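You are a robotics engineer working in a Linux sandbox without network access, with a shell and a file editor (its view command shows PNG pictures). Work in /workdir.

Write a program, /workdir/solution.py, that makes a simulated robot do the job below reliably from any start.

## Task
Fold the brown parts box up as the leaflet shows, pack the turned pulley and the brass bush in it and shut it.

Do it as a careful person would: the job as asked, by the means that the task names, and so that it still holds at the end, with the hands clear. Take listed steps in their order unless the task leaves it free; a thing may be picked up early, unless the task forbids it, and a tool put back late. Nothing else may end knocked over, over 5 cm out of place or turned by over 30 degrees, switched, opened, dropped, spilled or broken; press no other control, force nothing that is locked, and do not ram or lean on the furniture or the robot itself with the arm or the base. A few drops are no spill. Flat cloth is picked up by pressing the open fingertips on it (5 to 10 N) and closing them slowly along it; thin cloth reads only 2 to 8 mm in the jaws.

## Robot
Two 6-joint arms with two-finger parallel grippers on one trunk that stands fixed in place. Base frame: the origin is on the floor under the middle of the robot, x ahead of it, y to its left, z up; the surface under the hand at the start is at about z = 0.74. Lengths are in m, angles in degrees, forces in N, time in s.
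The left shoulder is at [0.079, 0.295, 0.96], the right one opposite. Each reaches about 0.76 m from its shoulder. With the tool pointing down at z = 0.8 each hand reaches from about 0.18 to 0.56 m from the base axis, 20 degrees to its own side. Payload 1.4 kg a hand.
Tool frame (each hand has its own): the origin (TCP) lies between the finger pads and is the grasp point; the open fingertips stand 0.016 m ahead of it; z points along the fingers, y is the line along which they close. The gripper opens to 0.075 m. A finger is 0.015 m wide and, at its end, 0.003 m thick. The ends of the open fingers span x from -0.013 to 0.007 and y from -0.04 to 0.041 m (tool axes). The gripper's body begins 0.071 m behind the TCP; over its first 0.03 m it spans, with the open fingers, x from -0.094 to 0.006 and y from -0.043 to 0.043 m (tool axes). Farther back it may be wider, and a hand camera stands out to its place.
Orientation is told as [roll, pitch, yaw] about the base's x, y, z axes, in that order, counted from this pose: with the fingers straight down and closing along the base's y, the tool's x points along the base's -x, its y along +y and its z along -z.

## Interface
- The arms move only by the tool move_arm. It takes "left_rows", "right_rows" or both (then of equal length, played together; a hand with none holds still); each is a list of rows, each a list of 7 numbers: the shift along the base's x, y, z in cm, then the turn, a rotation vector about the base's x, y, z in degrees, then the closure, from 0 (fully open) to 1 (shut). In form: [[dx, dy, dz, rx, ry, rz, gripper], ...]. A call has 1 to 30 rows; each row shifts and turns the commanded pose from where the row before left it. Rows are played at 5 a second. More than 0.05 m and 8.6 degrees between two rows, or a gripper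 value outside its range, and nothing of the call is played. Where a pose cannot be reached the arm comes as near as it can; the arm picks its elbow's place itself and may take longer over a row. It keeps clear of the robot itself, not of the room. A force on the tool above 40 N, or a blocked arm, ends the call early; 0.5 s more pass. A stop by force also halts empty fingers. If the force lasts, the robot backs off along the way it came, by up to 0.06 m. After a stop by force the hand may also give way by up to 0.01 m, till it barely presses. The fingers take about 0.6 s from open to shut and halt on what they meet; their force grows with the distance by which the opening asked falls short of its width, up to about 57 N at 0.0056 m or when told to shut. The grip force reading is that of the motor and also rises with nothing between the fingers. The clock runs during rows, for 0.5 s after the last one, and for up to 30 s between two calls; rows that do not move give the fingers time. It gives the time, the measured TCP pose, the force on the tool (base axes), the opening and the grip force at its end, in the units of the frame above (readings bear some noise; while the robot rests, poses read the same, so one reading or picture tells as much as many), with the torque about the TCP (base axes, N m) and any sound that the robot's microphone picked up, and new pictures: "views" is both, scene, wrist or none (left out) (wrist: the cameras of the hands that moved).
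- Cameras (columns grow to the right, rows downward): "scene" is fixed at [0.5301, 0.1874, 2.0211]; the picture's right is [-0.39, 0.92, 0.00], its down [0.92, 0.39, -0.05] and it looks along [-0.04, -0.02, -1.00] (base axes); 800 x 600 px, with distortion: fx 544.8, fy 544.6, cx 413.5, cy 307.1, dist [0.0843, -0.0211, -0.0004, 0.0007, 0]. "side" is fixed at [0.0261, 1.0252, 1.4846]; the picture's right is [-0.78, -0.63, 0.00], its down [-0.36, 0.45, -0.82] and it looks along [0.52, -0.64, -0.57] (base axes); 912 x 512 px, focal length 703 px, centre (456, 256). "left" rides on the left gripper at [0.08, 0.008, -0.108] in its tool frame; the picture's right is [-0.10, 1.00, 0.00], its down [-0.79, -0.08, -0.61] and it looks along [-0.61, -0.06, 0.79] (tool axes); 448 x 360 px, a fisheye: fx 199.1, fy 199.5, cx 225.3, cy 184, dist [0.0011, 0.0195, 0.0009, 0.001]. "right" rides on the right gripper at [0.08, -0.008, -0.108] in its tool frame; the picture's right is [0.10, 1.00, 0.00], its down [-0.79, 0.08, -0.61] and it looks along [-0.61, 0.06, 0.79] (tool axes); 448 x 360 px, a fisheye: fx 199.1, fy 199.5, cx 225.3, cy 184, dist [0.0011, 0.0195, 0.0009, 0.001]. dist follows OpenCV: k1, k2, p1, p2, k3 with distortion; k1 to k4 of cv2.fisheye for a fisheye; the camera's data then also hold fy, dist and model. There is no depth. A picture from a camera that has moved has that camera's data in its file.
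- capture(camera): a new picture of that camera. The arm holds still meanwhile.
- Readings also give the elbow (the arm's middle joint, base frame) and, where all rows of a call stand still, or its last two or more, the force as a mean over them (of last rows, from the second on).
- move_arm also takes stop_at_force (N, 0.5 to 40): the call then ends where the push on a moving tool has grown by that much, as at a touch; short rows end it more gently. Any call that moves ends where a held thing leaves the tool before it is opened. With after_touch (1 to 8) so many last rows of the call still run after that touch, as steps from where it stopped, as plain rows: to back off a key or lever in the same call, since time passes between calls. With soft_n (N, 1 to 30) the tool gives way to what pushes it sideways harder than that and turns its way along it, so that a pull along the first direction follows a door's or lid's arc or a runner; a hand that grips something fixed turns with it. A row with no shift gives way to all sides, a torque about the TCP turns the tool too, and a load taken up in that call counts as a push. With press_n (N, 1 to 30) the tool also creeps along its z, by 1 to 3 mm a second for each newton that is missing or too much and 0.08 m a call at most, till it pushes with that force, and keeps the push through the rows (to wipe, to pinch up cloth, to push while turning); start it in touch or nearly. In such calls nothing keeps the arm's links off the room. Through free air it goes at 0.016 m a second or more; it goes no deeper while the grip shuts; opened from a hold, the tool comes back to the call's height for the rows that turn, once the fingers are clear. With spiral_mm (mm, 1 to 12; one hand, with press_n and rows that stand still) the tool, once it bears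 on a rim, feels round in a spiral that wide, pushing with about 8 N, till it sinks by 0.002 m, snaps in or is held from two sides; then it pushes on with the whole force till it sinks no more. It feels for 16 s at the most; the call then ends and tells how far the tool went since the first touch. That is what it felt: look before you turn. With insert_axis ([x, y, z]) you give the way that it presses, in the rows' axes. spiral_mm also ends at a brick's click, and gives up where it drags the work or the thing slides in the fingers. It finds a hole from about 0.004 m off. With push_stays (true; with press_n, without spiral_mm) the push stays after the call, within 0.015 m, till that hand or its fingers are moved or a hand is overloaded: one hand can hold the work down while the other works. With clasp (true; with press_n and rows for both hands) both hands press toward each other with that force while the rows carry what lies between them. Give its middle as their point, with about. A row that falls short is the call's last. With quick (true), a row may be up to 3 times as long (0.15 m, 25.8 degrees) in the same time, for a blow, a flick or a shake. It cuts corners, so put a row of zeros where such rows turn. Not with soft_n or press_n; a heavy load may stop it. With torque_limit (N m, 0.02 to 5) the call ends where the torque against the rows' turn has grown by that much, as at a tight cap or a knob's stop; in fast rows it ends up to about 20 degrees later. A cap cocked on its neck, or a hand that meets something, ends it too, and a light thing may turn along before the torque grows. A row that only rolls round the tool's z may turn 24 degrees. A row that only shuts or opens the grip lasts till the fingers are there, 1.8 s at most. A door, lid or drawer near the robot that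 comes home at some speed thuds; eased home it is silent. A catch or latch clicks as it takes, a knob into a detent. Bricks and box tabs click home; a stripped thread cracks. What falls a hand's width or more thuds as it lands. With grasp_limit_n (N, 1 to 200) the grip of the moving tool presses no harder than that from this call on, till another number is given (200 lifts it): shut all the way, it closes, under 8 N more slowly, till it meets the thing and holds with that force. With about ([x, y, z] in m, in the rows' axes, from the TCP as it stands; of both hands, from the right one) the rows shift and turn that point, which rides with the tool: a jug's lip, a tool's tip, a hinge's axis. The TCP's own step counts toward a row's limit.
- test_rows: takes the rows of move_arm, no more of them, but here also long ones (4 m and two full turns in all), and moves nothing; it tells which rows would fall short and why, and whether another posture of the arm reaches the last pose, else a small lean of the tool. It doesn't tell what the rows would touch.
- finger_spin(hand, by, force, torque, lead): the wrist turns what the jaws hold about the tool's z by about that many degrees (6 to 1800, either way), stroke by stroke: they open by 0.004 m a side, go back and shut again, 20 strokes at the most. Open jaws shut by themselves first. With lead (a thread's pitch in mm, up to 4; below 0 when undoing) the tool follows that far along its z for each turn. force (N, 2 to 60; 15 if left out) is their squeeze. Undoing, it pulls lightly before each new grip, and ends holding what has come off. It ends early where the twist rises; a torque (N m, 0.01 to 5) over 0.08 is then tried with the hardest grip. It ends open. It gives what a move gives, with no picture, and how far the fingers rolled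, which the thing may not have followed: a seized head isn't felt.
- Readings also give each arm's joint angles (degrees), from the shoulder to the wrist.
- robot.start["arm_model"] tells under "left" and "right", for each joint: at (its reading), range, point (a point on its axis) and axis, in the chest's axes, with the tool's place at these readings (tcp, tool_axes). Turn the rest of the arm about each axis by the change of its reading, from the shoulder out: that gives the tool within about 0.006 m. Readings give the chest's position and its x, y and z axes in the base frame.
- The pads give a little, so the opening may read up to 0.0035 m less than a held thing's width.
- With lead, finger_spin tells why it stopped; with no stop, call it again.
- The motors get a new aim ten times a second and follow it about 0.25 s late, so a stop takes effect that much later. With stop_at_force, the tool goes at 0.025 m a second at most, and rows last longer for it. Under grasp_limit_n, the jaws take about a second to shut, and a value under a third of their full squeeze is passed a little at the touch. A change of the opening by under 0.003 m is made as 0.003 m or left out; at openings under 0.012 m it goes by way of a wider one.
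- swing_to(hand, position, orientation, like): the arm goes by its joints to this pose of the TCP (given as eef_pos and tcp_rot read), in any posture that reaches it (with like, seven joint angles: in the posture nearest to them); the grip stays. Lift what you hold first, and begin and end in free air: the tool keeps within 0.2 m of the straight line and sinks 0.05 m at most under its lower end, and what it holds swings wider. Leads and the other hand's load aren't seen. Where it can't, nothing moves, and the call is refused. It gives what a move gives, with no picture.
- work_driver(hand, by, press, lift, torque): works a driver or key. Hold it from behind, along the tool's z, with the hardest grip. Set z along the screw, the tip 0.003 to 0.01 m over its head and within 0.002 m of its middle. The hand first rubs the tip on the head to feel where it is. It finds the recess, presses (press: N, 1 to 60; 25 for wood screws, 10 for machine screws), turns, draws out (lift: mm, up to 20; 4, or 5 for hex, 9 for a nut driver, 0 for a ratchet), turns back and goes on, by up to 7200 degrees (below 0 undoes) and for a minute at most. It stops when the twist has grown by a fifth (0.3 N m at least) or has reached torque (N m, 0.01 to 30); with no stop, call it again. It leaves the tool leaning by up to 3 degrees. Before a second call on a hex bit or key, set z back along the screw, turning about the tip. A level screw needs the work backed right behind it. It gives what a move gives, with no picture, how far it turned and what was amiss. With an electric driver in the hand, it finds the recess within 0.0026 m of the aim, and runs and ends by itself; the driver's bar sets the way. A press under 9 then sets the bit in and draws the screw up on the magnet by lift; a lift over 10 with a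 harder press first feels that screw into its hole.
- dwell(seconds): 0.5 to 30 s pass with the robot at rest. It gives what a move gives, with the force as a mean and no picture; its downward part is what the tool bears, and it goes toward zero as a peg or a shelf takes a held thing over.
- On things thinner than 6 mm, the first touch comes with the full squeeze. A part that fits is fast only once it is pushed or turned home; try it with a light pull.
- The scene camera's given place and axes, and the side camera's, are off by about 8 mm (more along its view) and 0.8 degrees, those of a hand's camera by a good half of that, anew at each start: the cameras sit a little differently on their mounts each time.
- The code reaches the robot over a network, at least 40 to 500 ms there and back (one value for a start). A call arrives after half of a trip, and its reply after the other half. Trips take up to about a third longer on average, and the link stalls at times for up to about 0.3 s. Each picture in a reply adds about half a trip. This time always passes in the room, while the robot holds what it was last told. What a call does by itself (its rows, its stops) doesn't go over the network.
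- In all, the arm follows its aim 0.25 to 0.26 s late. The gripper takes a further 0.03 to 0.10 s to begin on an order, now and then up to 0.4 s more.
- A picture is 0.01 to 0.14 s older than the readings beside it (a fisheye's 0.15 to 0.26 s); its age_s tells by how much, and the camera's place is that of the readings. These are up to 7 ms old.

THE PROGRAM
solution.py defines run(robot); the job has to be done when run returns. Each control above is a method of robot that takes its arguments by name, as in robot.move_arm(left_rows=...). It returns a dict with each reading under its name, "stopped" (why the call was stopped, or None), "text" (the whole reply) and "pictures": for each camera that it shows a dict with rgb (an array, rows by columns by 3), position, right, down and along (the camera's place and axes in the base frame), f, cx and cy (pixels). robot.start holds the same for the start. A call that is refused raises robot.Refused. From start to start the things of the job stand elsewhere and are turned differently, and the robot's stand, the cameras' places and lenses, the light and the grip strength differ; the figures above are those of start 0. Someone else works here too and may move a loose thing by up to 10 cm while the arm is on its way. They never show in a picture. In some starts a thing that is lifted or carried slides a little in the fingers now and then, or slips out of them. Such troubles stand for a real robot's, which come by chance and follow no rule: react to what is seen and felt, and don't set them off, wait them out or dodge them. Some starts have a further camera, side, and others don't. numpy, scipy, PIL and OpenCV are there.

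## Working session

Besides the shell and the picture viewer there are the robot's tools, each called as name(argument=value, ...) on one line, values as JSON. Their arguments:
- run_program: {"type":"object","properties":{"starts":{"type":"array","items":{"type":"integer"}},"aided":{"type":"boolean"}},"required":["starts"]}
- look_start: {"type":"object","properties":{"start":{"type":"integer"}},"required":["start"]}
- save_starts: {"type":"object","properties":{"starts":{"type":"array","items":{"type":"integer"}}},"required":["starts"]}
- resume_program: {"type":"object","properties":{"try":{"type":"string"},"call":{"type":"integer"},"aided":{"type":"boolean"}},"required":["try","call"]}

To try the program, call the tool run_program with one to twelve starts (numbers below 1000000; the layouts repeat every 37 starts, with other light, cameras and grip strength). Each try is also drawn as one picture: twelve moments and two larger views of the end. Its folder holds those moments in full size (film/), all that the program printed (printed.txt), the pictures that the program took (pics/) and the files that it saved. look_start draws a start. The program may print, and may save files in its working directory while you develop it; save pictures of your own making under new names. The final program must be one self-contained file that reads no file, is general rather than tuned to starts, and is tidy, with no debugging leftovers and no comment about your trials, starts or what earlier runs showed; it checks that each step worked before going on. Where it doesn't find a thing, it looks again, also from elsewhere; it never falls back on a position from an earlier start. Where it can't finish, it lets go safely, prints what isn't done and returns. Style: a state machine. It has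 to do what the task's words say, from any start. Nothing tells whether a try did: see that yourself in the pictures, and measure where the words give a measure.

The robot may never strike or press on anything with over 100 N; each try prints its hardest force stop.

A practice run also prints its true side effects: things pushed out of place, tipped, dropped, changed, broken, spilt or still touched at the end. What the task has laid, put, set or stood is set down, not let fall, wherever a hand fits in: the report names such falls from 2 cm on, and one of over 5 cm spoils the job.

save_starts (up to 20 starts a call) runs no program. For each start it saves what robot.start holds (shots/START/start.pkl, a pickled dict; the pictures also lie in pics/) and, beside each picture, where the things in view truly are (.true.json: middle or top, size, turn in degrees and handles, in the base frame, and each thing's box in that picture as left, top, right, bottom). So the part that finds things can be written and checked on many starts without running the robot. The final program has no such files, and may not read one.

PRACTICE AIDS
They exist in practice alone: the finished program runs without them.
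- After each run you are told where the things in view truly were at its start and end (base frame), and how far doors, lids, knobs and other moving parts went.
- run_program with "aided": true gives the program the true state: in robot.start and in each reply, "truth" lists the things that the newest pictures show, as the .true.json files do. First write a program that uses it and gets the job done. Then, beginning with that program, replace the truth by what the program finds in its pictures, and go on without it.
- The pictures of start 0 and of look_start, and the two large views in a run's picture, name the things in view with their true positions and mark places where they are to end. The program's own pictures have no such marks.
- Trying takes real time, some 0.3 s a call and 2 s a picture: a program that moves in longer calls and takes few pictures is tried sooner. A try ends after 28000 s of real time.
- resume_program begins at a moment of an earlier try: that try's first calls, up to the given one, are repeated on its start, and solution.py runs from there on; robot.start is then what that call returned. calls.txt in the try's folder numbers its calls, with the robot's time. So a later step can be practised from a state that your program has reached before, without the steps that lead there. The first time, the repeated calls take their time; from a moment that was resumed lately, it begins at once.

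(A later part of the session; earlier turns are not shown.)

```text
truly, at the end (base frame, m): brown parts box middle [0.36, -0.058, 0.741], turned 0.0 degrees; turned pulley middle [0.321, -0.06, 0.751], turned 128.0 degrees; brown parts box inside top [0.36, -0.056, 0.743], turned 0.0 degrees; brown parts box left front ear middle [0.298, -0.117, 0.771], turned to 89.6 degrees (shut 90.0, open 0.0); brown parts box wall top middle [0.361, -0.116, 0.8], turned to 80.9 degrees (shut 90.0, open 0.0); brown parts box front wall middle [0.361, -0.12, 0.771], turned to 89.6 degrees (shut 90.0, open 0.0); brown parts box inner wall middle [0.361, -0.112, 0.772], turned to 98.3 degrees (shut 90.0, open 0.0); brown parts box lid flap middle [0.361, -0.108, 0.776], turned to 88.2 degrees (shut 90.0, open 0.0); brown parts box right front ear middle [0.423, -0.116, 0.771], turned to 89.6 degrees (shut 90.0, open 0.0); brown parts box left side middle [0.269, -0.058, 0.771], turned to 89.5 degrees (shut 90.0, open 0.0); brown parts box left lid wing middle [0.278, -0.054, 0.78], turned to 101.4 degrees (shut 90.0, open 0.0); brown parts box left back ear middle [0.298, 0.0, 0.771], turned to 89.5 degrees (shut 90.0, open 0.0); brown parts box back wall middle [0.36, 0.005, 0.771], turned to 87.8 degrees (shut 90.0, open 0.0); brown parts box lid middle [0.36, -0.051, 0.8], turned to 91.5 degrees (shut 90.0, open 0.0); brown parts box right lid wing middle [0.445, -0.053, 0.779], turned to 97.0 degrees (shut 90.0, open 0.0); brown parts box right side middle [0.452, -0.057, 0.771], turned to 89.7 degrees (shut 90.0, open 0.0)
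truly, parts that move: brown parts box wall top turns from 90 (shut) to 0 (open) degrees: -0 at the start, -0 to 97.8 on the way, 80.9 at the end; brown parts box inner wall turns from 90 (shut) to 0 (open) degrees: -0 at the start, -0 to 112.1 on the way, 98.3 at the end; brown parts box front wall turns from 90 (shut) to 0 (open) degrees: -0 at the start, -0.2 to 90.9 on the way, 89.6 at the end; brown parts box left front ear turns from 90 (shut) to 0 (open) degrees: -0 at the start, -27.9 to 140.2 on the way, 89.6 at the end; brown parts box right side turns from 90 (shut) to 0 (open) degrees: -0 at the start, -0 to 147.1 on the way, 89.7 at the end; brown parts box right back ear turns from 90 (shut) to 0 (open) degrees: 0 at the start, -28.2 to 147.6 on the way, 89.5 at the end; brown parts box right front ear turns from 90 (shut) to 0 (open) degrees: -0 at the start, -28.3 to 139.9 on the way, 89.6 at the end; brown parts box left side turns from 90 (shut) to 0 (open) degrees: -0 at the start, -0 to 147 on the way, 89.5 at the end
clear: stopped in row 2 (right hand): the force on the tool passed its limit at 40 N (the readings are from after the stop); the commanded pose is now the measured one
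The box is folded, packed and shut.

start 10: the program ran to its end; ended at 1242 s after 550 calls; force stops 0; side effects: none; picture: runs/097_start10/film.png
truly, at the start (base frame, m): brown parts box middle [0.341, 0.069, 0.741], turned -101.0 degrees; turned pulley middle [0.417, -0.137, 0.748], turned 157.0 degrees; brown parts box inside top [0.343, 0.068, 0.743], turned -101.0 degrees; brass bush middle [0.46, -0.23, 0.749], turned 157.0 degrees; brown parts box right back ear middle [0.405, -0.066, 0.741], turned to 0.0 degrees (shut 90.0, open 0.0); brown parts box right side middle [0.319, -0.05, 0.741], turned to -0.0 degrees (shut 90.0, open 0.0); brown parts box front wall middle [0.252, 0.085, 0.741], turned to -0.0 degrees (shut 90.0, open 0.0); brown parts box left side middle [0.364, 0.187, 0.741], turned to -0.0 degrees (shut 90.0, open 0.0); brown parts box wall top middle [0.22, 0.091, 0.741], turned to -0.0 degrees (shut 90.0, open 0.0); brown parts box left front ear middle [0.277, 0.203, 0.741], turned to -0.0 degrees (shut 90.0, open 0.0); brown parts box right lid wing middle [0.498, -0.07, 0.741], turned to 0.0 degrees (shut 90.0, open 0.0); brown parts box right front ear middle [0.233, -0.034, 0.741], turned to -0.0 degrees (shut 90.0, open 0.0); brown parts box back wall middle [0.431, 0.052, 0.741], turned to -0.0 degrees (shut 90.0, open 0.0); brown parts box inner wall middle [0.189, 0.097, 0.741], turned to -0.0 degrees (shut 90.0, open 0.0); brown parts box left back ear middle [0.45, 0.171, 0.741], turned to 0.0 degrees (shut 90.0, open 0.0); brown parts box lid middle [0.515, 0.036, 0.741], turned to -0.0 degrees (shut 90.0, open 0.0)
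truly, at the end (base frame, m): brown parts box middle [0.353, -0.058, 0.741], turned -1.0 degrees; turned pulley middle [0.317, -0.056, 0.751], turned 27.0 degrees; brown parts box inside top [0.353, -0.057, 0.743], turned -1.0 degrees; brown parts box left front ear middle [0.29, -0.116, 0.771], turned to 89.6 degrees (shut 90.0, open 0.0); brown parts box wall top middle [0.353, -0.117, 0.8], turned to 80.7 degrees (shut 90.0, open 0.0); brown parts box front wall middle [0.353, -0.12, 0.771], turned to 89.6 degrees (shut 90.0, open 0.0); brown parts box inner wall middle [0.353, -0.113, 0.772], turned to 98.5 degrees (shut 90.0, open 0.0); brown parts box lid flap middle [0.353, -0.108, 0.776], turned to 88.1 degrees (shut 90.0, open 0.0); brown parts box right front ear middle [0.415, -0.117, 0.77], turned to 89.6 degrees (shut 90.0, open 0.0); brown parts box left side middle [0.262, -0.057, 0.771], turned to 89.8 degrees (shut 90.0, open 0.0); brown parts box left lid wing middle [0.271, -0.053, 0.78], turned to 101.7 degrees (shut 90.0, open 0.0); brown parts box left back ear middle [0.292, 0.001, 0.771], turned to 89.5 degrees (shut 90.0, open 0.0); brown parts box back wall middle [0.354, 0.004, 0.771], turned to 87.8 degrees (shut 90.0, open 0.0); brown parts box lid middle [0.353, -0.051, 0.8], turned to 91.7 degrees (shut 90.0, open 0.0); brown parts box right back ear middle [0.416, -0.001, 0.77], turned to 89.5 degrees (shut 90.0, open 0.0); brown parts box right lid wing middle [0.437, -0.055, 0.779], turned to 98.9 degrees (shut 90.0, open 0.0)
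truly, parts that move: brown parts box right back ear turns from 90 (shut) to 0 (open) degrees: 0 at the start, -30.4 to 148.1 on the way, 89.5 at the end; brown parts box right side turns from 90 (shut) to 0 (open) degrees: -0 at the start, -0 to 147.6 on the way, 90.3 at the end; brown parts box front wall turns from 90 (shut) to 0 (open) degrees: -0 at the start, -0.2 to 90.5 on the way, 89.6 at the end; brown parts box left side turns from 90 (shut) to 0 (open) degrees: -0 at the start, -0 to 147.2 on the way, 89.8 at the end; brown parts box wall top turns from 90 (shut) to 0 (open) degrees: -0 at the start, -0 to 96.8 on the way, 80.7 at the end; brown parts box left front ear turns from 90 (shut) to 0 (open) degrees: -0 at the start, -28.6 to 139.3 on the way, 89.6 at the end; brown parts box right lid wing turns from 90 (shut) to 0 (open) degrees: 0 at the start, 0 to 167.7 on the way, 98.9 at the end; brown parts box right front ear turns from 90 (shut) to 0 (open) degrees: -0 at the start, -30.5 to 139.8 on the way, 89.6 at the end
The box is folded, packed and shut.

start 11: the program ran to its end; ended at 1353 s after 576 calls; force stops 0; side effects: none; picture: runs/097_start11/film.png
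truly, at the start (base frame, m): brown parts box middle [0.454, 0.127, 0.741], turned -170.0 degrees; turned pulley middle [0.592, -0.205, 0.748], turned 77.0 degrees; brown parts box inside top [0.454, 0.126, 0.743], turned -170.0 degrees; brass bush middle [0.383, -0.175, 0.749], turned -36.0 degrees; brown parts box right side middle [0.335, 0.106, 0.741], turned to -0.0 degrees (shut 90.0, open 0.0); brown parts box right front ear middle [0.32, 0.193, 0.741], turned to -0.0 degrees (shut 90.0, open 0.0); brown parts box right back ear middle [0.351, 0.02, 0.741], turned to 0.0 degrees (shut 90.0, open 0.0); brown parts box front wall middle [0.438, 0.217, 0.741], turned to -0.0 degrees (shut 90.0, open 0.0); brown parts box back wall middle [0.47, 0.038, 0.741], turned to -0.0 degrees (shut 90.0, open 0.0); brown parts box wall top middle [0.433, 0.249, 0.741], turned to -0.0 degrees (shut 90.0, open 0.0); brown parts box right lid wing middle [0.379, -0.068, 0.741], turned to 0.0 degrees (shut 90.0, open 0.0); brown parts box inner wall middle [0.427, 0.28, 0.741], turned to -0.0 degrees (shut 90.0, open 0.0); brown parts box lid flap middle [0.499, -0.126, 0.741], turned to -0.0 degrees (shut 90.0, open 0.0); brown parts box lid middle [0.485, -0.046, 0.741], turned to -0.0 degrees (shut 90.0, open 0.0); brown parts box left side middle [0.573, 0.148, 0.741], turned to -0.0 degrees (shut 90.0, open 0.0); brown parts box left front ear middle [0.558, 0.235, 0.741], turned to -0.0 degrees (shut 90.0, open 0.0)
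truly, at the end (base frame, m): brown parts box middle [0.362, -0.06, 0.741], turned 1.0 degrees; turned pulley middle [0.321, -0.059, 0.751], turned 118.0 degrees; brown parts box left front ear middle [0.3, -0.12, 0.771], turned to 89.6 degrees (shut 90.0, open 0.0); brown parts box wall top middle [0.363, -0.119, 0.799], turned to 92.6 degrees (shut 90.0, open 0.0); brown parts box front wall middle [0.363, -0.122, 0.771], turned to 89.5 degrees (shut 90.0, open 0.0); brown parts box inner wall middle [0.363, -0.115, 0.771], turned to 86.7 degrees (shut 90.0, open 0.0); brown parts box lid flap middle [0.363, -0.111, 0.774], turned to 87.3 degrees (shut 90.0, open 0.0); brown parts box left side middle [0.27, -0.061, 0.771], turned to 89.6 degrees (shut 90.0, open 0.0); brown parts box right front ear middle [0.425, -0.118, 0.771], turned to 89.6 degrees (shut 90.0, open 0.0); brown parts box left lid wing middle [0.279, -0.057, 0.779], turned to 100.7 degrees (shut 90.0, open 0.0); brown parts box lid middle [0.362, -0.053, 0.799], turned to 92.5 degrees (shut 90.0, open 0.0); brown parts box left back ear middle [0.299, -0.003, 0.771], turned to 89.5 degrees (shut 90.0, open 0.0); brown parts box back wall middle [0.361, 0.002, 0.771], turned to 87.9 degrees (shut 90.0, open 0.0); brown parts box right back ear middle [0.424, -0.001, 0.771], turned to 89.5 degrees (shut 90.0, open 0.0); brown parts box right lid wing middle [0.446, -0.055, 0.778], turned to 97.9 degrees (shut 90.0, open 0.0); brown parts box right side middle [0.454, -0.059, 0.771], turned to 89.6 degrees (shut 90.0, open 0.0)
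truly, parts that move: brown parts box right side turns from 90 (shut) to 0 (open) degrees: -0 at the start, -0 to 147.4 on the way, 89.6 at the end; brown parts box right front ear turns from 90 (shut) to 0 (open) degrees: -0 at the start, -29.6 to 139.9 on the way, 89.6 at the end; brown parts box right back ear turns from 90 (shut) to 0 (open) degrees: 0 at the start, -29.5 to 147.9 on the way, 89.5 at the end; brown parts box front wall turns from 90 (shut) to 0 (open) degrees: -0 at the start, -0.9 to 90.9 on the way, 89.5 at the end; brown parts box back wall turns from 90 (shut) to 0 (open) degrees: -0 at the start, -1.5 to 90.4 on the way, 87.9 at the end; brown parts box wall top turns from 90 (shut) to 0 (open) degrees: -0 at the start, -0.1 to 97.6 on the way, 92.6 at the end; brown parts box right lid wing turns from 90 (shut) to 0 (open) degrees: 0 at the start, 0 to 166.2 on the way, 97.9 at the end; brown parts box inner wall turns from 90 (shut) to 0 (open) degrees: -0 at the start, -0 to 110 on the way, 86.7 at the end
The box is folded, packed and shut.

start 15: the program ran to its end; ended at 1284 s after 575 calls; force stops 0; side effects: none; picture: runs/097_start15/film.png
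truly, at the start (base frame, m): brown parts box middle [0.368, 0.219, 0.741], turned -152.0 degrees; turned pulley middle [0.362, -0.155, 0.748], turned 141.0 degrees; brown parts box inside top [0.369, 0.217, 0.743], turned -152.0 degrees; brass bush middle [0.475, -0.172, 0.749], turned -18.0 degrees; brown parts box front wall middle [0.326, 0.299, 0.741], turned to -0.0 degrees (shut 90.0, open 0.0); brown parts box right side middle [0.261, 0.163, 0.741], turned to -0.0 degrees (shut 90.0, open 0.0); brown parts box wall top middle [0.311, 0.328, 0.741], turned to -0.0 degrees (shut 90.0, open 0.0); brown parts box right front ear middle [0.221, 0.24, 0.741], turned to -0.0 degrees (shut 90.0, open 0.0); brown parts box back wall middle [0.41, 0.138, 0.741], turned to -0.0 degrees (shut 90.0, open 0.0); brown parts box inner wall middle [0.296, 0.356, 0.741], turned to -0.0 degrees (shut 90.0, open 0.0); brown parts box right back ear middle [0.302, 0.085, 0.741], turned to 0.0 degrees (shut 90.0, open 0.0); brown parts box left side middle [0.475, 0.275, 0.741], turned to -0.0 degrees (shut 90.0, open 0.0); brown parts box left front ear middle [0.434, 0.352, 0.741], turned to -0.0 degrees (shut 90.0, open 0.0); brown parts box left back ear middle [0.515, 0.197, 0.741], turned to 0.0 degrees (shut 90.0, open 0.0); brown parts box lid middle [0.45, 0.063, 0.741], turned to -0.0 degrees (shut 90.0, open 0.0); brown parts box right lid wing middle [0.356, 0.01, 0.741], turned to 0.0 degrees (shut 90.0, open 0.0)
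truly, at the end (base frame, m): brown parts box middle [0.356, -0.063, 0.741], turned 0.0 degrees; turned pulley middle [0.319, -0.062, 0.751], turned 91.0 degrees; brown parts box inside top [0.356, -0.061, 0.743], turned 0.0 degrees; brass bush middle [0.384, -0.06, 0.752], turned -35.0 degrees; brown parts box left front ear middle [0.294, -0.121, 0.771], turned to 89.6 degrees (shut 90.0, open 0.0); brown parts box wall top middle [0.356, -0.122, 0.8], turned to 81.5 degrees (shut 90.0, open 0.0); brown parts box front wall middle [0.356, -0.125, 0.771], turned to 89.6 degrees (shut 90.0, open 0.0); brown parts box inner wall middle [0.356, -0.118, 0.772], turned to 98.0 degrees (shut 90.0, open 0.0); brown parts box lid flap middle [0.356, -0.113, 0.776], turned to 88.0 degrees (shut 90.0, open 0.0); brown parts box right front ear middle [0.418, -0.121, 0.77], turned to 89.6 degrees (shut 90.0, open 0.0); brown parts box left side middle [0.265, -0.063, 0.771], turned to 89.7 degrees (shut 90.0, open 0.0); brown parts box left lid wing middle [0.273, -0.059, 0.78], turned to 101.5 degrees (shut 90.0, open 0.0); brown parts box left back ear middle [0.294, -0.005, 0.771], turned to 89.5 degrees (shut 90.0, open 0.0); brown parts box back wall middle [0.356, 0.0, 0.771], turned to 87.8 degrees (shut 90.0, open 0.0); brown parts box lid middle [0.356, -0.056, 0.8], turned to 91.6 degrees (shut 90.0, open 0.0); brown parts box right back ear middle [0.418, -0.005, 0.77], turned to 89.5 degrees (shut 90.0, open 0.0)
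truly, parts that move: brown parts box front wall turns from 90 (shut) to 0 (open) degrees: -0 at the start, -0.2 to 91 on the way, 89.6 at the end; brown parts box right side turns from 90 (shut) to 0 (open) degrees: -0 at the start, -0 to 148.1 on the way, 90.6 at the end; brown parts box wall top turns from 90 (shut) to 0 (open) degrees: -0 at the start, -0 to 97.1 on the way, 81.5 at the end; brown parts box right front ear turns from 90 (shut) to 0 (open) degrees: -0 at the start, -32.7 to 139.9 on the way, 89.6 at the end; brown parts box back wall turns from 90 (shut) to 0 (open) degrees: -0 at the start, -0.9 to 90.4 on the way, 87.8 at the end; brown parts box inner wall turns from 90 (shut) to 0 (open) degrees: -0 at the start, -0 to 109.2 on the way, 98 at the end; brown parts box right back ear turns from 90 (shut) to 0 (open) degrees: 0 at the start, -32.6 to 147.4 on the way, 89.5 at the end; brown parts box left side turns from 90 (shut) to 0 (open) degrees: -0 at the start, -0 to 147.1 on the way, 89.7 at the end
The box is folded, packed and shut.

start 16: the program ran to its end; ended at 1270 s after 564 calls; force stops 0; side effects: none; picture: runs/097_start16/film.png
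truly, at the start (base frame, m): brown parts box middle [0.441, 0.134, 0.741], turned -162.0 degrees; turned pulley middle [0.385, -0.191, 0.748], turned 11.0 degrees; brown parts box inside top [0.442, 0.132, 0.743], turned -162.0 degrees; brass bush middle [0.486, -0.216, 0.749], turned 137.0 degrees; brown parts box inner wall middle [0.392, 0.281, 0.741], turned to -0.0 degrees (shut 90.0, open 0.0); brown parts box wall top middle [0.402, 0.251, 0.741], turned to -0.0 degrees (shut 90.0, open 0.0); brown parts box front wall middle [0.413, 0.22, 0.741], turned to -0.0 degrees (shut 90.0, open 0.0); brown parts box right front ear middle [0.299, 0.179, 0.741], turned to -0.0 degrees (shut 90.0, open 0.0); brown parts box left front ear middle [0.528, 0.255, 0.741], turned to -0.0 degrees (shut 90.0, open 0.0); brown parts box right side middle [0.327, 0.096, 0.741], turned to -0.0 degrees (shut 90.0, open 0.0)
truly, at the end (base frame, m): brown parts box middle [0.355, -0.063, 0.741], turned 0.0 degrees; turned pulley middle [0.315, -0.061, 0.751], turned -7.0 degrees; brown parts box inside top [0.355, -0.061, 0.743], turned 0.0 degrees; brass bush middle [0.381, -0.061, 0.752], turned 177.0 degrees; brown parts box left front ear middle [0.293, -0.121, 0.77], turned to 89.6 degrees (shut 90.0, open 0.0); brown parts box wall top middle [0.355, -0.121, 0.8], turned to 80.9 degrees (shut 90.0, open 0.0); brown parts box front wall middle [0.355, -0.124, 0.771], turned to 89.6 degrees (shut 90.0, open 0.0); brown parts box inner wall middle [0.355, -0.117, 0.772], turned to 98.3 degrees (shut 90.0, open 0.0); brown parts box lid flap middle [0.355, -0.113, 0.776], turned to 88.2 degrees (shut 90.0, open 0.0); brown parts box left side middle [0.263, -0.063,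 0.771], turned to 90.2 degrees (shut 90.0, open 0.0); brown parts box left lid wing middle [0.272, -0.059, 0.78], turned to 101.6 degrees (shut 90.0, open 0.0); brown parts box right front ear middle [0.417, -0.121, 0.77], turned to 89.6 degrees (shut 90.0, open 0.0); brown parts box left back ear middle [0.293, -0.004, 0.77], turned to 89.5 degrees (shut 90.0, open 0.0); brown parts box back wall middle [0.355, 0.0, 0.771], turned to 87.8 degrees (shut 90.0, open 0.0); brown parts box lid middle [0.355, -0.055, 0.8], turned to 91.6 degrees (shut 90.0, open 0.0); brown parts box right back ear middle [0.417, -0.004, 0.77], turned to 89.5 degrees (shut 90.0, open 0.0)
truly, parts that move: brown parts box inner wall turns from 90 (shut) to 0 (open) degrees: -0 at the start, -0 to 109.7 on the way, 98.3 at the end; brown parts box wall top turns from 90 (shut) to 0 (open) degrees: -0 at the start, -0 to 98 on the way, 80.9 at the end; brown parts box front wall turns from 90 (shut) to 0 (open) degrees: -0 at the start, -0.3 to 90.8 on the way, 89.6 at the end; brown parts box right front ear turns from 90 (shut) to 0 (open) degrees: -0 at the start, -41.8 to 138.9 on the way, 89.6 at the end; brown parts box left front ear turns from 90 (shut) to 0 (open) degrees: -0 at the start, -28 to 140.1 on the way, 89.6 at the end; brown parts box right side turns from 90 (shut) to 0 (open) degrees: -0 at the start, -0 to 150.5 on the way, 90.2 at the end; brown parts box right back ear turns from 90 (shut) to 0 (open) degrees: 0 at the start, -41.8 to 148.5 on the way, 89.5 at the end; brown parts box back wall turns from 90 (shut) to 0 (open) degrees: -0 at the start, -1.9 to 90.4 on the way, 87.8 at the end
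The box is folded, packed and shut.

start 17: the program ran to its end; ended at 1244 s after 566 calls; force stops 0; side effects: none; picture: runs/097_start17/film.png
truly, at the start (base frame, m): brown parts box middle [0.434, 0.06, 0.741], turned -83.0 degrees; turned pulley middle [0.326, -0.145, 0.748], turned 96.0 degrees; brown parts box inside top [0.436, 0.06, 0.743], turned -83.0 degrees; brass bush middle [0.472, -0.188, 0.749], turned -28.0 degrees; brown parts box right front ear middle [0.362, -0.07, 0.741], turned to -0.0 degrees (shut 90.0, open 0.0); brown parts box right side middle [0.449, -0.06, 0.741], turned to -0.0 degrees (shut 90.0, open 0.0); brown parts box front wall middle [0.344, 0.049, 0.741], turned to -0.0 degrees (shut 90.0, open 0.0); brown parts box wall top middle [0.312, 0.045, 0.741], turned to -0.0 degrees (shut 90.0, open 0.0); brown parts box right back ear middle [0.536, -0.049, 0.741], turned to 0.0 degrees (shut 90.0, open 0.0); brown parts box inner wall middle [0.28, 0.041, 0.741], turned to -0.0 degrees (shut 90.0, open 0.0); leaflet middle [0.652, 0.522, 0.873], turned -108.0 degrees; brown parts box back wall middle [0.524, 0.071, 0.741], turned to -0.0 degrees (shut 90.0, open 0.0); brown parts box right lid wing middle [0.625, -0.025, 0.741], turned to 0.0 degrees (shut 90.0, open 0.0); brown parts box left front ear middle [0.332, 0.169, 0.741], turned to -0.0 degrees (shut 90.0, open 0.0); brown parts box left side middle [0.419, 0.18, 0.741], turned to -0.0 degrees (shut 90.0, open 0.0); brown parts box lid middle [0.609, 0.081, 0.741], turned to -0.0 degrees (shut 90.0, open 0.0)
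truly, at the end (base frame, m): brown parts box middle [0.343, -0.057, 0.741], turned 0.0 degrees; turned pulley middle [0.307, -0.056, 0.751], turned 66.0 degrees; brass bush middle [0.37, -0.053, 0.752], turned -46.0 degrees; brown parts box left front ear middle [0.281, -0.115, 0.771], turned to 89.6 degrees (shut 90.0, open 0.0); brown parts box wall top middle [0.343, -0.115, 0.799], turned to 93.6 degrees (shut 90.0, open 0.0); brown parts box front wall middle [0.343, -0.119, 0.771], turned to 89.5 degrees (shut 90.0, open 0.0); brown parts box inner wall middle [0.343, -0.112, 0.77], turned to 85.7 degrees (shut 90.0, open 0.0); brown parts box lid flap middle [0.343, -0.107, 0.775], turned to 87.7 degrees (shut 90.0, open 0.0); brown parts box left back ear middle [0.282, 0.002, 0.771], turned to 89.5 degrees (shut 90.0, open 0.0); brown parts box right front ear middle [0.405, -0.116, 0.77], turned to 89.6 degrees (shut 90.0, open 0.0); brown parts box left side middle [0.252, -0.056, 0.771], turned to 89.7 degrees (shut 90.0, open 0.0); brown parts box back wall middle [0.344, 0.006, 0.771], turned to 87.8 degrees (shut 90.0, open 0.0); brown parts box left lid wing middle [0.259, -0.052, 0.779], turned to 98.0 degrees (shut 90.0, open 0.0); brown parts box lid middle [0.343, -0.05, 0.8], turned to 92.0 degrees (shut 90.0, open 0.0); brown parts box right lid wing middle [0.427, -0.053, 0.779], turned to 98.7 degrees (shut 90.0, open 0.0); brown parts box right side middle [0.435, -0.057, 0.771], turned to 90.0 degrees (shut 90.0, open 0.0)
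truly, parts that move: brown parts box right front ear turns from 90 (shut) to 0 (open) degrees: -0 at the start, -37.7 to 140 on the way, 89.6 at the end; brown parts box right side turns from 90 (shut) to 0 (open) degrees: -0 at the start, -0 to 149.4 on the way, 90 at the end; brown parts box front wall turns from 90 (shut) to 0 (open) degrees: -0 at the start, -0.2 to 91 on the way, 89.5 at the end; brown parts box wall top turns from 90 (shut) to 0 (open) degrees: -0 at the start, -0 to 97.7 on the way, 93.6 at the end; brown parts box right back ear turns from 90 (shut) to 0 (open) degrees: 0 at the start, -37.7 to 147.8 on the way, 89.5 at the end; brown parts box inner wall turns from 90 (shut) to 0 (open) degrees: -0 at the start, -0 to 109.9 on the way, 85.7 at the end; brown parts box back wall turns from 90 (shut) to 0 (open) degrees: -0 at the start, -1.4 to 90.4 on the way, 87.8 at the end; brown parts box right lid wing turns from 90 (shut) to 0 (open) degrees: 0 at the start, 0 to 167.3 on the way, 98.7 at the end
The box is folded, packed and shut.

start 18: the program ran to its end; ended at 1965 s after 800 calls; force stops 0; side effects: none; picture: runs/097_start18/film.png
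truly, at the start (base frame, m): brown parts box middle [0.385, 0.255, 0.741], turned -164.0 degrees; turned pulley middle [0.253, -0.077, 0.748], turned 53.0 degrees; brown parts box inside top [0.385, 0.254, 0.743], turned -164.0 degrees; brass bush middle [0.377, -0.155, 0.749], turned -50.0 degrees; brown parts box right lid wing middle [0.331, 0.053, 0.741], turned to 0.0 degrees (shut 90.0, open 0.0); brown parts box right back ear middle [0.293, 0.138, 0.741], turned to 0.0 degrees (shut 90.0, open 0.0); brown parts box lid flap middle [0.456, 0.008, 0.741], turned to -0.0 degrees (shut 90.0, open 0.0); brown parts box right front ear middle [0.245, 0.306, 0.741], turned to -0.0 degrees (shut 90.0, open 0.0); brown parts box right side middle [0.269, 0.222, 0.741], turned to -0.0 degrees (shut 90.0, open 0.0); brown parts box lid middle [0.434, 0.086, 0.741], turned to -0.0 degrees (shut 90.0, open 0.0); brown parts box front wall middle [0.36, 0.342, 0.741], turned to -0.0 degrees (shut 90.0, open 0.0); brown parts box wall top middle [0.351, 0.373, 0.741], turned to -0.0 degrees (shut 90.0, open 0.0); brown parts box inner wall middle [0.342, 0.404, 0.741], turned to -0.0 degrees (shut 90.0, open 0.0); brown parts box back wall middle [0.41, 0.168, 0.741], turned to -0.0 degrees (shut 90.0, open 0.0); brown parts box left front ear middle [0.476, 0.373, 0.741], turned to -0.0 degrees (shut 90.0, open 0.0); brown parts box left side middle [0.501, 0.289, 0.741], turned to -0.0 degrees (shut 90.0, open 0.0)
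truly, at the end (base frame, m): brown parts box middle [0.368, -0.051, 0.741], turned 0.0 degrees; turned pulley middle [0.324, -0.065, 0.751], turned -20.0 degrees; brown parts box inside top [0.368, -0.049, 0.743], turned 0.0 degrees; brass bush middle [0.391, -0.051, 0.752], turned -65.0 degrees; brown parts box left lid wing middle [0.284, 0.015, 0.839], turned to 101.4 degrees (shut 90.0, open 0.0); brown parts box lid flap middle [0.367, 0.008, 0.914], turned to 30.5 degrees (shut 90.0, open 0.0); brown parts box lid middle [0.367, 0.036, 0.841], turned to 52.6 degrees (shut 90.0, open 0.0); brown parts box left back ear middle [0.305, 0.008, 0.771], turned to 87.7 degrees (shut 90.0, open 0.0); brown parts box left side middle [0.276, -0.051, 0.771], turned to 89.8 degrees (shut 90.0, open 0.0); brown parts box left front ear middle [0.306, -0.11, 0.771], turned to 89.6 degrees (shut 90.0, open 0.0); brown parts box wall top middle [0.368, -0.109, 0.8], turned to 89.3 degrees (shut 90.0, open 0.0); brown parts box back wall middle [0.367, 0.03, 0.764], turned to 49.5 degrees (shut 90.0, open 0.0); brown parts box front wall middle [0.368, -0.113, 0.771], turned to 89.5 degrees (shut 90.0, open 0.0); brown parts box right lid wing middle [0.451, 0.016, 0.839], turned to 98.8 degrees (shut 90.0, open 0.0); brown parts box inner wall middle [0.368, -0.106, 0.771], turned to 90.0 degrees (shut 90.0, open 0.0); brown parts box right back ear middle [0.429, 0.009, 0.77], turned to 88.2 degrees (shut 90.0, open 0.0)
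truly, parts that move: brown parts box right lid wing turns from 90 (shut) to 0 (open) degrees: 0 at the start, 0 to 167.1 on the way, 98.8 at the end; brown parts box right back ear turns from 90 (shut) to 0 (open) degrees: 0 at the start, -30.9 to 147.8 on the way, 88.2 at the end; brown parts box lid flap turns from 90 (shut) to 0 (open) degrees: -0 at the start, -0 to 84.3 on the way, 30.5 at the end; brown parts box right front ear turns from 90 (shut) to 0 (open) degrees: -0 at the start, -30.9 to 139.4 on the way, 89.6 at the end; brown parts box right side turns from 90 (shut) to 0 (open) degrees: -0 at the start, -0 to 147.7 on the way, 91.2 at the end; brown parts box lid turns from 90 (shut) to 0 (open) degrees: -0 at the start, -0.1 to 89.7 on the way, 52.6 at the end; brown parts box front wall turns from 90 (shut) to 0 (open) degrees: -0 at the start, -0.2 to 90.9 on the way, 89.5 at the end; brown parts box wall top turns from 90 (shut) to 0 (open) degrees: -0 at the start, -0 to 97.1 on the way, 89.3 at the end
The box is folded, packed and shut.

start 19: the program ran to its end; ended at 1246 s after 569 calls; force stops 0; side effects: none; picture: runs/097_start19/film.png
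truly, at the start (base frame, m): brown parts box middle [0.298, 0.168, 0.741], turned -112.0 degrees; turned pulley middle [0.277, -0.172, 0.748], turned 87.0 degrees; brown parts box inside top [0.3, 0.168, 0.743], turned -112.0 degrees; brass bush middle [0.293, -0.033, 0.749], turned -104.0 degrees; brown parts box left side middle [0.343, 0.281, 0.741], turned to -0.0 degrees (shut 90.0, open 0.0); brown parts box right back ear middle [0.336, 0.024, 0.741], turned to 0.0 degrees (shut 90.0, open 0.0); brown parts box right side middle [0.254, 0.056, 0.741], turned to -0.0 degrees (shut 90.0, open 0.0); brown parts box left front ear middle [0.261, 0.313, 0.741], turned to -0.0 degrees (shut 90.0, open 0.0); brown parts box left back ear middle [0.424, 0.248, 0.741], turned to 0.0 degrees (shut 90.0, open 0.0); brown parts box front wall middle [0.214, 0.202, 0.741], turned to -0.0 degrees (shut 90.0, open 0.0); brown parts box back wall middle [0.383, 0.135, 0.741], turned to -0.0 degrees (shut 90.0, open 0.0); brown parts box wall top middle [0.184, 0.214, 0.741], turned to -0.0 degrees (shut 90.0, open 0.0); brown parts box right lid wing middle [0.425, 0.002, 0.741], turned to 0.0 degrees (shut 90.0, open 0.0); brown parts box right front ear middle [0.173, 0.089, 0.741], turned to -0.0 degrees (shut 90.0, open 0.0); brown parts box inner wall middle [0.154, 0.226, 0.741], turned to -0.0 degrees (shut 90.0, open 0.0); brown parts box left lid wing middle [0.505, 0.203, 0.741], turned to 0.0 degrees (shut 90.0, open 0.0)
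truly, at the end (base frame, m): brown parts box middle [0.359, -0.051, 0.741], turned 2.0 degrees; turned pulley middle [0.318, -0.053, 0.751], turned 32.0 degrees; brown parts box inside top [0.359, -0.049, 0.743], turned 2.0 degrees; brass bush middle [0.383, -0.05, 0.752], turned -177.0 degrees; brown parts box left front ear middle [0.299, -0.112, 0.771], turned to 89.6 degrees (shut 90.0, open 0.0); brown parts box wall top middle [0.361, -0.109, 0.8], turned to 80.7 degrees (shut 90.0, open 0.0); brown parts box front wall middle [0.361, -0.113, 0.771], turned to 89.6 degrees (shut 90.0, open 0.0); brown parts box inner wall middle [0.361, -0.106, 0.772], turned to 98.5 degrees (shut 90.0, open 0.0); brown parts box lid flap middle [0.36, -0.101, 0.776], turned to 88.0 degrees (shut 90.0, open 0.0); brown parts box left side middle [0.267, -0.054, 0.771], turned to 89.7 degrees (shut 90.0, open 0.0); brown parts box left lid wing middle [0.275, -0.05, 0.779], turned to 100.0 degrees (shut 90.0, open 0.0); brown parts box right front ear middle [0.423, -0.107, 0.77], turned to 89.6 degrees (shut 90.0, open 0.0); brown parts box left back ear middle [0.294, 0.005, 0.771], turned to 89.5 degrees (shut 90.0, open 0.0); brown parts box back wall middle [0.356, 0.012, 0.771], turned to 87.8 degrees (shut 90.0, open 0.0); brown parts box lid middle [0.358, -0.044, 0.8], turned to 91.8 degrees (shut 90.0, open 0.0); brown parts box right back ear middle [0.418, 0.01, 0.77], turned to 89.5 degrees (shut 90.0, open 0.0)
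truly, parts that move: brown parts box left side turns from 90 (shut) to 0 (open) degrees: -0 at the start, -0 to 147.8 on the way, 89.7 at the end; brown parts box right back ear turns from 90 (shut) to 0 (open) degrees: 0 at the start, -27.9 to 148.3 on the way, 89.5 at the end; brown parts box right side turns from 90 (shut) to 0 (open) degrees: -0 at the start, -0 to 147 on the way, 90 at the end; brown parts box left front ear turns from 90 (shut) to 0 (open) degrees: -0 at the start, -31.3 to 140.3 on the way, 89.6 at the end; brown parts box left back ear turns from 90 (shut) to 0 (open) degrees: 0 at the start, -31.3 to 147.7 on the way, 89.5 at the end; brown parts box front wall turns from 90 (shut) to 0 (open) degrees: -0 at the start, -0.2 to 90.8 on the way, 89.6 at the end; brown parts box back wall turns from 90 (shut) to 0 (open) degrees: -0 at the start, -0.9 to 90.4 on the way, 87.8 at the end; brown parts box wall top turns from 90 (shut) to 0 (open) degrees: -0 at the start, -0 to 97.8 on the way, 80.7 at the end
The box is folded, packed and shut.

start 20: the program ran to its end; ended at 1224 s after 565 calls; force stops 0; side effects: none; picture: runs/097_start20/film.png
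truly, at the start (base frame, m): brown parts box middle [0.438, 0.103, 0.741], turned -78.0 degrees; turned pulley middle [0.287, -0.131, 0.748], turned -157.0 degrees; brown parts box inside top [0.44, 0.103, 0.743], turned -78.0 degrees; brass bush middle [0.555, -0.19, 0.749], turned -3.0 degrees; brown parts box left front ear middle [0.327, 0.202, 0.741], turned to -0.0 degrees (shut 90.0, open 0.0); brown parts box left side middle [0.413, 0.221, 0.741], turned to -0.0 degrees (shut 90.0, open 0.0); brown parts box left back ear middle [0.498, 0.239, 0.741], turned to 0.0 degrees (shut 90.0, open 0.0)
truly, at the end (base frame, m): brown parts box middle [0.36, -0.056, 0.741], turned 0.0 degrees; turned pulley middle [0.319, -0.057, 0.751], turned 166.0 degrees; brass bush middle [0.385, -0.056, 0.752], turned -15.0 degrees; brown parts box left front ear middle [0.298, -0.115, 0.771], turned to 89.6 degrees (shut 90.0, open 0.0); brown parts box wall top middle [0.361, -0.115, 0.799], turned to 93.3 degrees (shut 90.0, open 0.0); brown parts box front wall middle [0.361, -0.118, 0.771], turned to 89.5 degrees (shut 90.0, open 0.0); brown parts box inner wall middle [0.361, -0.111, 0.771], turned to 86.0 degrees (shut 90.0, open 0.0); brown parts box lid flap middle [0.361, -0.107, 0.772], turned to 86.3 degrees (shut 90.0, open 0.0); brown parts box right front ear middle [0.423, -0.114, 0.771], turned to 89.6 degrees (shut 90.0, open 0.0); brown parts box left side middle [0.269, -0.057, 0.771], turned to 89.7 degrees (shut 90.0, open 0.0); brown parts box left lid wing middle [0.278, -0.052, 0.777], turned to 101.3 degrees (shut 90.0, open 0.0); brown parts box left back ear middle [0.298, 0.002, 0.771], turned to 89.5 degrees (shut 90.0, open 0.0); brown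 parts box back wall middle [0.36, 0.006, 0.771], turned to 87.9 degrees (shut 90.0, open 0.0); brown parts box lid middle [0.36, -0.049, 0.798], turned to 93.6 degrees (shut 90.0, open 0.0); brown parts box right back ear middle [0.422, 0.002, 0.771], turned to 89.5 degrees (shut 90.0, open 0.0); brown parts box right lid wing middle [0.444, -0.051, 0.777], turned to 98.9 degrees (shut 90.0, open 0.0)
truly, parts that move: brown parts box left front ear turns from 90 (shut) to 0 (open) degrees: -0 at the start, -30.5 to 139.6 on the way, 89.6 at the end; brown parts box left side turns from 90 (shut) to 0 (open) degrees: -0 at the start, -0 to 147.6 on the way, 89.7 at the end; brown parts box left back ear turns from 90 (shut) to 0 (open) degrees: 0 at the start, -30.5 to 148.1 on the way, 89.5 at the end; brown parts box wall top turns from 90 (shut) to 0 (open) degrees: -0 at the start, -0 to 98.5 on the way, 93.3 at the end; brown parts box inner wall turns from 90 (shut) to 0 (open) degrees: -0 at the start, -0 to 110.3 on the way, 86 at the end; brown parts box front wall turns from 90 (shut) to 0 (open) degrees: -0 at the start, -0.2 to 90.8 on the way, 89.5 at the end; brown parts box right front ear turns from 90 (shut) to 0 (open) degrees: -0 at the start, -27.9 to 139.7 on the way, 89.6 at the end; brown parts box back wall turns from 90 (shut) to 0 (open) degrees: -0 at the start, -0.8 to 90.4 on the way, 87.9 at the end
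The box is folded, packed and shut.

start 29: the program ran to its end; ended at 1394 s after 589 calls; force stops 0; side effects: none; picture: runs/097_start29/film.png
truly, at the start (base frame, m): brown parts box middle [0.38, -0.04, 0.741], turned -109.0 degrees; turned pulley middle [0.439, -0.313, 0.748], turned -30.0 degrees; brown parts box inside top [0.381, -0.04, 0.743], turned -109.0 degrees; brass bush middle [0.318, -0.257, 0.749], turned 129.0 degrees; leaflet middle [0.524, 0.401, 0.873], turned -104.0 degrees; brown parts box right back ear middle [0.423, -0.182, 0.741], turned to 0.0 degrees (shut 90.0, open 0.0); brown parts box right side middle [0.34, -0.154, 0.741], turned to -0.0 degrees (shut 90.0, open 0.0); brown parts box right front ear middle [0.257, -0.124, 0.741], turned to -0.0 degrees (shut 90.0, open 0.0); brown parts box right lid wing middle [0.513, -0.201, 0.741], turned to 0.0 degrees (shut 90.0, open 0.0); brown parts box left front ear middle [0.337, 0.103, 0.741], turned to -0.0 degrees (shut 90.0, open 0.0); brown parts box back wall middle [0.466, -0.07, 0.741], turned to -0.0 degrees (shut 90.0, open 0.0); brown parts box lid middle [0.546, -0.098, 0.741], turned to -0.0 degrees (shut 90.0, open 0.0); brown parts box left side middle [0.42, 0.074, 0.741], turned to -0.0 degrees (shut 90.0, open 0.0); brown parts box front wall middle [0.294, -0.01, 0.741], turned to -0.0 degrees (shut 90.0, open 0.0); brown parts box wall top middle [0.264, 0.001, 0.741], turned to -0.0 degrees (shut 90.0, open 0.0); brown parts box inner wall middle [0.234, 0.012, 0.741], turned to -0.0 degrees (shut 90.0, open 0.0)
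truly, at the end (base frame, m): brown parts box middle [0.34, -0.148, 0.741], turned 10.0 degrees; turned pulley middle [0.304, -0.152, 0.751], turned -17.0 degrees; brass bush middle [0.366, -0.139, 0.752], turned 115.0 degrees; brown parts box left front ear middle [0.289, -0.217, 0.771], turned to 89.6 degrees (shut 90.0, open 0.0); leaflet middle [0.522, 0.409, 0.873], turned -105.0 degrees; brown parts box wall top middle [0.35, -0.206, 0.799], turned to 92.8 degrees (shut 90.0, open 0.0); brown parts box front wall middle [0.351, -0.209, 0.771], turned to 89.5 degrees (shut 90.0, open 0.0); brown parts box inner wall middle [0.35, -0.202, 0.771], turned to 86.7 degrees (shut 90.0, open 0.0); brown parts box lid flap middle [0.349, -0.198, 0.775], turned to 87.4 degrees (shut 90.0, open 0.0); brown parts box left side middle [0.25, -0.164, 0.771], turned to 89.6 degrees (shut 90.0, open 0.0); brown parts box left lid wing middle [0.257, -0.159, 0.779], turned to 99.3 degrees (shut 90.0, open 0.0); brown parts box lid middle [0.339, -0.141, 0.799], turned to 92.2 degrees (shut 90.0, open 0.0); brown parts box left back ear middle [0.269, -0.102, 0.771], turned to 89.5 degrees (shut 90.0, open 0.0); brown parts box back wall middle [0.329, -0.087, 0.771], turned to 87.9 degrees (shut 90.0, open 0.0); brown parts box right lid wing middle [0.422, -0.129, 0.779], turned to 97.7 degrees (shut 90.0, open 0.0); brown parts box right side middle [0.43, -0.132, 0.771], turned to 89.7 degrees (shut 90.0, open 0.0)
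truly, parts that move: brown parts box right back ear turns from 90 (shut) to 0 (open) degrees: 0 at the start, -38.2 to 147.3 on the way, 89.5 at the end; brown parts box right side turns from 90 (shut) to 0 (open) degrees: -0 at the start, -0 to 149.5 on the way, 89.7 at the end; brown parts box right front ear turns from 90 (shut) to 0 (open) degrees: -0 at the start, -38.2 to 139.4 on the way, 89.6 at the end; brown parts box right lid wing turns from 90 (shut) to 0 (open) degrees: 0 at the start, 0 to 165.7 on the way, 97.7 at the end; brown parts box left front ear turns from 90 (shut) to 0 (open) degrees: -0 at the start, -31.4 to 140.4 on the way, 89.6 at the end; brown parts box back wall turns from 90 (shut) to 0 (open) degrees: -0 at the start, -1.1 to 90.4 on the way, 87.9 at the end; brown parts box lid turns from 90 (shut) to 0 (open) degrees: -0 at the start, -0.1 to 92.2 on the way, 92.2 at the end; brown parts box left side turns from 90 (shut) to 0 (open) degrees: -0 at the start, -0 to 147.8 on the way, 89.6 at the end
pack: the part slipped out of the fingers
The box is folded, packed and shut.
```

```bash
cd /workdir && cp -r src /tmp/src_097; w/sm 12 | cut -c1-330; grep -n "===== back_wall" -A70 runs/097_start18/out.txt | cut -c1-210
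```

```text
097_start0 last check push 2 carry 4 seat 1 FAIL 0 593 1253.7 real 790 s cpu 70 s
    523 pack STOPPED stopped in row 6 (right hand): the held thing left the tool 
    523 pack SETBACK the part slipped out of the fingers @ pack:1991 set_down:1678 move:903 play:879 >p[307.0 -57.0 11.0] b[572.0 -307.0 9.0]
097_start10 last check push 1 carry 4 seat 1 FAIL 0 550 1241.8 real 760 s cpu 70 s
    503 pack STOPPED stopped in row 1 (right hand): the held thing left the tool 
097_start11 last check push 3 carry 4 seat 1 FAIL 0 576 1353.2 real 819 s cpu 72 s
097_start15 last check push 3 carry 4 seat 1 FAIL 0 575 1283.5 real 805 s cpu 72 s
097_start16 last check push 3 carry 3 seat 1 FAIL 0 564 1270.2 real 785 s cpu 72 s
097_start17 last check push 1 carry 4 seat 1 FAIL 0 566 1244.2 real 767 s cpu 69 s
097_start18 last check push 3 carry 5 seat 3 FAIL 19 800 1962.2 real 1150 s cpu 117 s
    799 check SETBACK the lid does not stay shut @ check:2045 >lbe88 rbe88 bw50 l53 fl30
097_start19 last check push 2 carry 4 seat 1 FAIL 0 569 1246.2 real 775 s cpu 72 s
097_start20 last check push 1 carry 4 seat 2 FAIL 0 565 1223.5 real 782 s cpu 68 s
097_start29 last check push 2 carry 5 seat 1 FAIL 0 589 1394.0 real 842 s cpu 74 s
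    521 pack STOPPED stopped in row 5 (right hand): the held thing left the tool 
    521 pack SETBACK the part slipped out of the fingers @ pack:1991 set_down:1678 move:903 play:879 >p[303.0 -151.0 11.0] b[313.0 -386.0 9.0]
097_start3 last check push 2 carry 4 seat 1 FAIL 0 574 1308.0 real 799 s cpu 69 s
    527 pack STOPPED stopped in row 1 (right hand): the held thing left the tool 
097_start6 last check push 2 carry 3 seat 2 FAIL 0 594 1257.6 real 796 s cpu 71 s
    55 clear STOPPED stopped in row 2 (right hand): the force on the tool passed its limit at 40 N (the readings are from after the stop) 
    55 clear SETBACK stopped in row 2 (right hand): the force on the tool passed its limit at 40 N (the readings are from after the stop) @ clear:1804 put_aside:1693 set_down:1678 mov >p[410.0 -347.0 8.0] b[285.0 -160.0 12.0]
    57 clear STOPPED stopped in row 4 (right hand): the force on the tool changed by as much as was asked; the commanded pose now lies on the row's line, as far along as the tool got 
155: 514 1284.9 ===== back_wall
156- 517 1293.9 locate v89 r OK  m157 c0.00 s0.00 [358.1 -65.2 0.3] mv [-0.8 -0.6 -0.4] err [-7.9 -1.2 -0.3]
157- 520 1301.4 locate v90 l OK  m115 c0.01 s0.00 [357.6 -63.6 0.4] mv [-0.4 1.6 0.1] err [-8.4 0.4 -0.1]
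158- 527 1325.5 raise_back_wall
159- 531 1335.2  TRUE raise_back_wall [366.0 -61.0 0.3]  lfe91 bw82 l8
160- 538 1358.3 locate v91 l OK  m177 c0.00 s0.00 [357.5 -61.7 -0.6] mv [-0.2 1.9 -1.0] err [-8.5 -1.7 -0.8] | bw38 l3 | T bw40
161- 538 1358.3 ===== pack
162- 541 1368.3 locate v92 r OK  m148 c0.01 s0.00 [358.4 -60.3 -0.2] mv [0.9 1.4 0.4] err [-7.6 -0.3 -0.4]
163- 544 1373.9 spot v93 pulley OK 0.74 [328.0 -361.5] err [-10.0 -1.5]
164- 544 1373.9 pick pulley (15,5,22)
165- 547 1377.2  spot v94 pulley OK 0.75 [329.2 -363.2] err [-8.8 -3.2]
166- 549 1381.1  spot v95 pulley OK 0.77 [328.3 -361.9] err [-9.7 -1.9]
167- 553 1389.8 set_down pulley [334.0 -362.4 4.0] [322.4 -57.2 7.0] 80
168- 560 1403.2  TRUE set_down [366.0 -59.0 0.0]  lfe90 bw39 l0 p[324.0 -60.0 11.0] b[539.0 -259.0 9.0]
169- 563 1407.9 spot v96 pulley OK 0.70 [316.6 -61.5] err [-7.4 -1.5]
170- 566 1411.7 locate v97 r OK  m148 c0.06 s0.00 [358.2 -58.9 -0.3] mv [-0.2 1.4 -0.1] err [-7.8 0.1 -0.3]
171- 569 1416.5 spot v98 bush OK 0.62 [530.4 -259.5] err [-8.6 -0.5]
172- 569 1416.5 pick bush (15,5,22)
173- 572 1419.8  spot v99 bush OK 0.63 [532.0 -259.6] err [-7.0 -0.6]
174- 574 1422.8  spot v100 bush OK 0.70 [530.2 -260.3] err [-8.8 -1.3]
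175- 578 1432.6 set_down bush [532.7 -254.7 8.5] [388.2 -56.0 11.5] 80
176- 585 1445.6  TRUE set_down    p[324.0 -60.0 11.0] b[389.0 -57.0 12.0]
177- 588 1450.0 spot v101 bush OK 0.60 [381.9 -58.9] err [-7.1 -1.9]
178- 588 1450.0 ===== shut
179- 591 1457.4 locate v102 l OK  m165 c0.06 s0.00 [358.8 -58.3 -0.6] mv [0.6 0.6 -0.3] err [-7.2 0.7 -0.6] | bw38 | T bw39
180- 594 1465.4 locate v103 r OK  m164 c0.07 s0.02 [358.4 -58.9 0.1] mv [-0.4 -0.6 0.7] err [-7.6 0.1 0.1]
181- 595 1469.5 raise_back_wall
182- 599 1477.8  TRUE raise_back_wall   lfe91 bw84 l5
183- 604 1497.6 tuck
184- 615 1513.2  TRUE tuck [368.0 -53.0 0.5]  lfe90 lbe90 rbe90 bw88 l88 fl25 lw101 rw99
185- 619 1529.6 ===== check
186- 621 1534.0 locate v104 l FAIL  m84 c0.05 s0.17 [358.4 -58.9 0.1] mv [0.0 0.0 0.0] err [-9.6 -6.9 -0.4] | bw89 l91 | T bw50 l52
187- 623 1537.9 locate v105 l OK  m180 c0.05 s0.12 [357.7 -54.8 0.2] mv [-0.7 4.0 0.1] err [-10.3 -2.8 -0.2] | bw50 l52 | T bw50 l52
188- 623 1537.9 ===== shut
189- 626 1542.9 locate v106 l FAIL  m102 c0.06 s0.17 [357.7 -54.8 0.2] mv [0.0 0.0 0.0] err [-10.3 -2.8 -0.2] | bw50 l52 | T bw50 l52
190- 628 1547.0 locate v107 l OK  m182 c0.05 s0.12 [357.7 -55.5 0.1] mv [0.0 -0.6 -0.1] err [-10.3 -3.5 -0.3] | bw49 l52 | T bw50 l52
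191- 631 1555.7 locate v108 r FAIL  m125 c0.03 s0.21 [357.7 -55.5 0.1] mv [0.0 0.0 0.0] err [-10.3 -3.5 -0.3]
192- 633 1560.1 locate v109 r OK  m121 c0.06 s0.01 [359.0 -52.2 0.2] mv [1.3 3.3 0.1] err [-9.0 -0.2 -0.2]
193- 635 1567.3 raise_back_wall
194- 639 1575.0  TRUE raise_back_wall  tilt8 lbe112 wt83 iw96 bw69 l55 fl39 rw100
195- 644 1593.4 tuck
196- 655 1608.4  TRUE tuck [368.0 -44.0 0.9]  lbe90 bw88 l89 fl22 rw98
197- 659 1625.1 ===== check
198- 661 1629.7 locate v110 l FAIL  m83 c0.07 s0.17 [359.0 -52.2 0.2] mv [0.0 0.0 0.0] err [-9.0 -8.2 -0.5] | bw89 l91 | T bw50 l52
199- 663 1634.0 locate v111 l OK  m170 c0.05 s0.12 [358.5 -47.6 0.2] mv [-0.5 4.6 -0.0] err [-9.5 -3.6 -0.6] | bw49 l53 | T bw50 l52
200- 663 1634.0 ===== shut
201- 666 1639.5 locate v112 l FAIL  m93 c0.05 s0.18 [358.5 -47.6 0.2] mv [0.0 0.0 0.0] err [-9.5 -3.6 -0.6] | bw49 l53 | T bw50 l52
202- 668 1644.0 locate v113 l FAIL  m175 c0.05 s0.17 [358.5 -47.6 0.2] mv [0.0 0.0 0.0] err [-9.5 -3.6 -0.6] | bw49 l53 | T bw50 l52
203- 670 1648.6 locate v114 l OK  m184 c0.06 s0.06 [358.8 -46.1 0.3] mv [0.3 1.5 0.1] err [-9.2 -2.1 -0.5] | bw51 l51 | T bw50 l52
204- 673 1656.7 locate v115 r FAIL  m110 c0.03 s0.22 [358.8 -46.1 0.3] mv [0.0 0.0 0.0] err [-9.2 -2.1 -0.4]
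205- 675 1661.3 locate v116 r OK  m107 c0.06 s0.01 [359.3 -47.4 0.6] mv [0.5 -1.3 0.3] err [-8.7 -3.4 -0.2]
206- 677 1668.5 raise_back_wall
207- 681 1676.1  TRUE raise_back_wall [369.0 -46.0 0.3] tilt16 ls89 lbe104 bw67 l56 fl38 rw99
208- 686 1694.5 tuck
209- 697 1709.9  TRUE tuck [369.0 -37.0 0.6]  lbe90 bw88 l89 fl20 rw98
210- 701 1726.5 ===== check
211- 703 1731.0 locate v117 l FAIL  m98 c0.05 s0.17 [359.3 -47.4 0.6] mv [0.0 0.0 0.0] err [-9.7 -10.4 -0.2] | bw89 l91 | T bw51 l53
212- 705 1735.0 locate v118 l OK  m183 c0.06 s0.14 [360.4 -38.4 0.2] mv [1.1 9.0 -0.4] err [-8.6 -1.4 -0.6] | bw51 l53 | T bw51 l53
213- 705 1735.0 ===== shut
214- 708 1740.6 locate v119 l FAIL  m95 c0.04 s0.23 [360.4 -38.4 0.2] mv [0.0 0.0 0.0] err [-8.6 -1.4 -0.6] | bw51 l53 | T bw51 l53
215- 710 1744.9 locate v120 l OK  m178 c0.06 s0.09 [361.3 -38.2 0.3] mv [0.9 0.3 0.1] err [-7.7 -1.2 -0.5] | bw52 l52 | T bw51 l53
216- 713 1752.9 locate v121 r FAIL  m112 c0.02 s0.22 [361.3 -38.2 0.3] mv [0.0 0.0 0.0] err [-7.7 -1.2 -0.4]
217- 715 1757.5 locate v122 r OK  m108 c0.07 s0.01 [360.2 -36.2 0.1] mv [-1.1 2.0 -0.2] err [-8.8 0.8 -0.6]
218- 717 1764.9 raise_back_wall
219- 721 1772.6  TRUE raise_back_wall  tilt9 ls91 lbe99 wt88 iw92 bw66 l57 fl36 rw99
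220- 726 1791.2 tuck
221- 737 1806.0  TRUE tuck [370.0 -28.0 -0.0]  lbe90 wt89 iw90 bw88 l89 fl20
222- 741 1821.9 ===== check
223- 743 1826.4 locate v123 l OK  m81 c0.06 s0.15 [361.3 1.6 -0.3] mv [1.1 37.8 -0.4] err [-8.7 29.6 -0.3] | bw82 l23 | T bw50 l52
224- 743 1826.4 ===== shut
225- 746 1831.2 locate v124 l FAIL  m74 c0.05 s0.17 [361.3 1.6 -0.3] mv [0.0 0.0 0.0] err [-8.7 29.6 -0.3] | bw82 l23 | T bw50 l52
```

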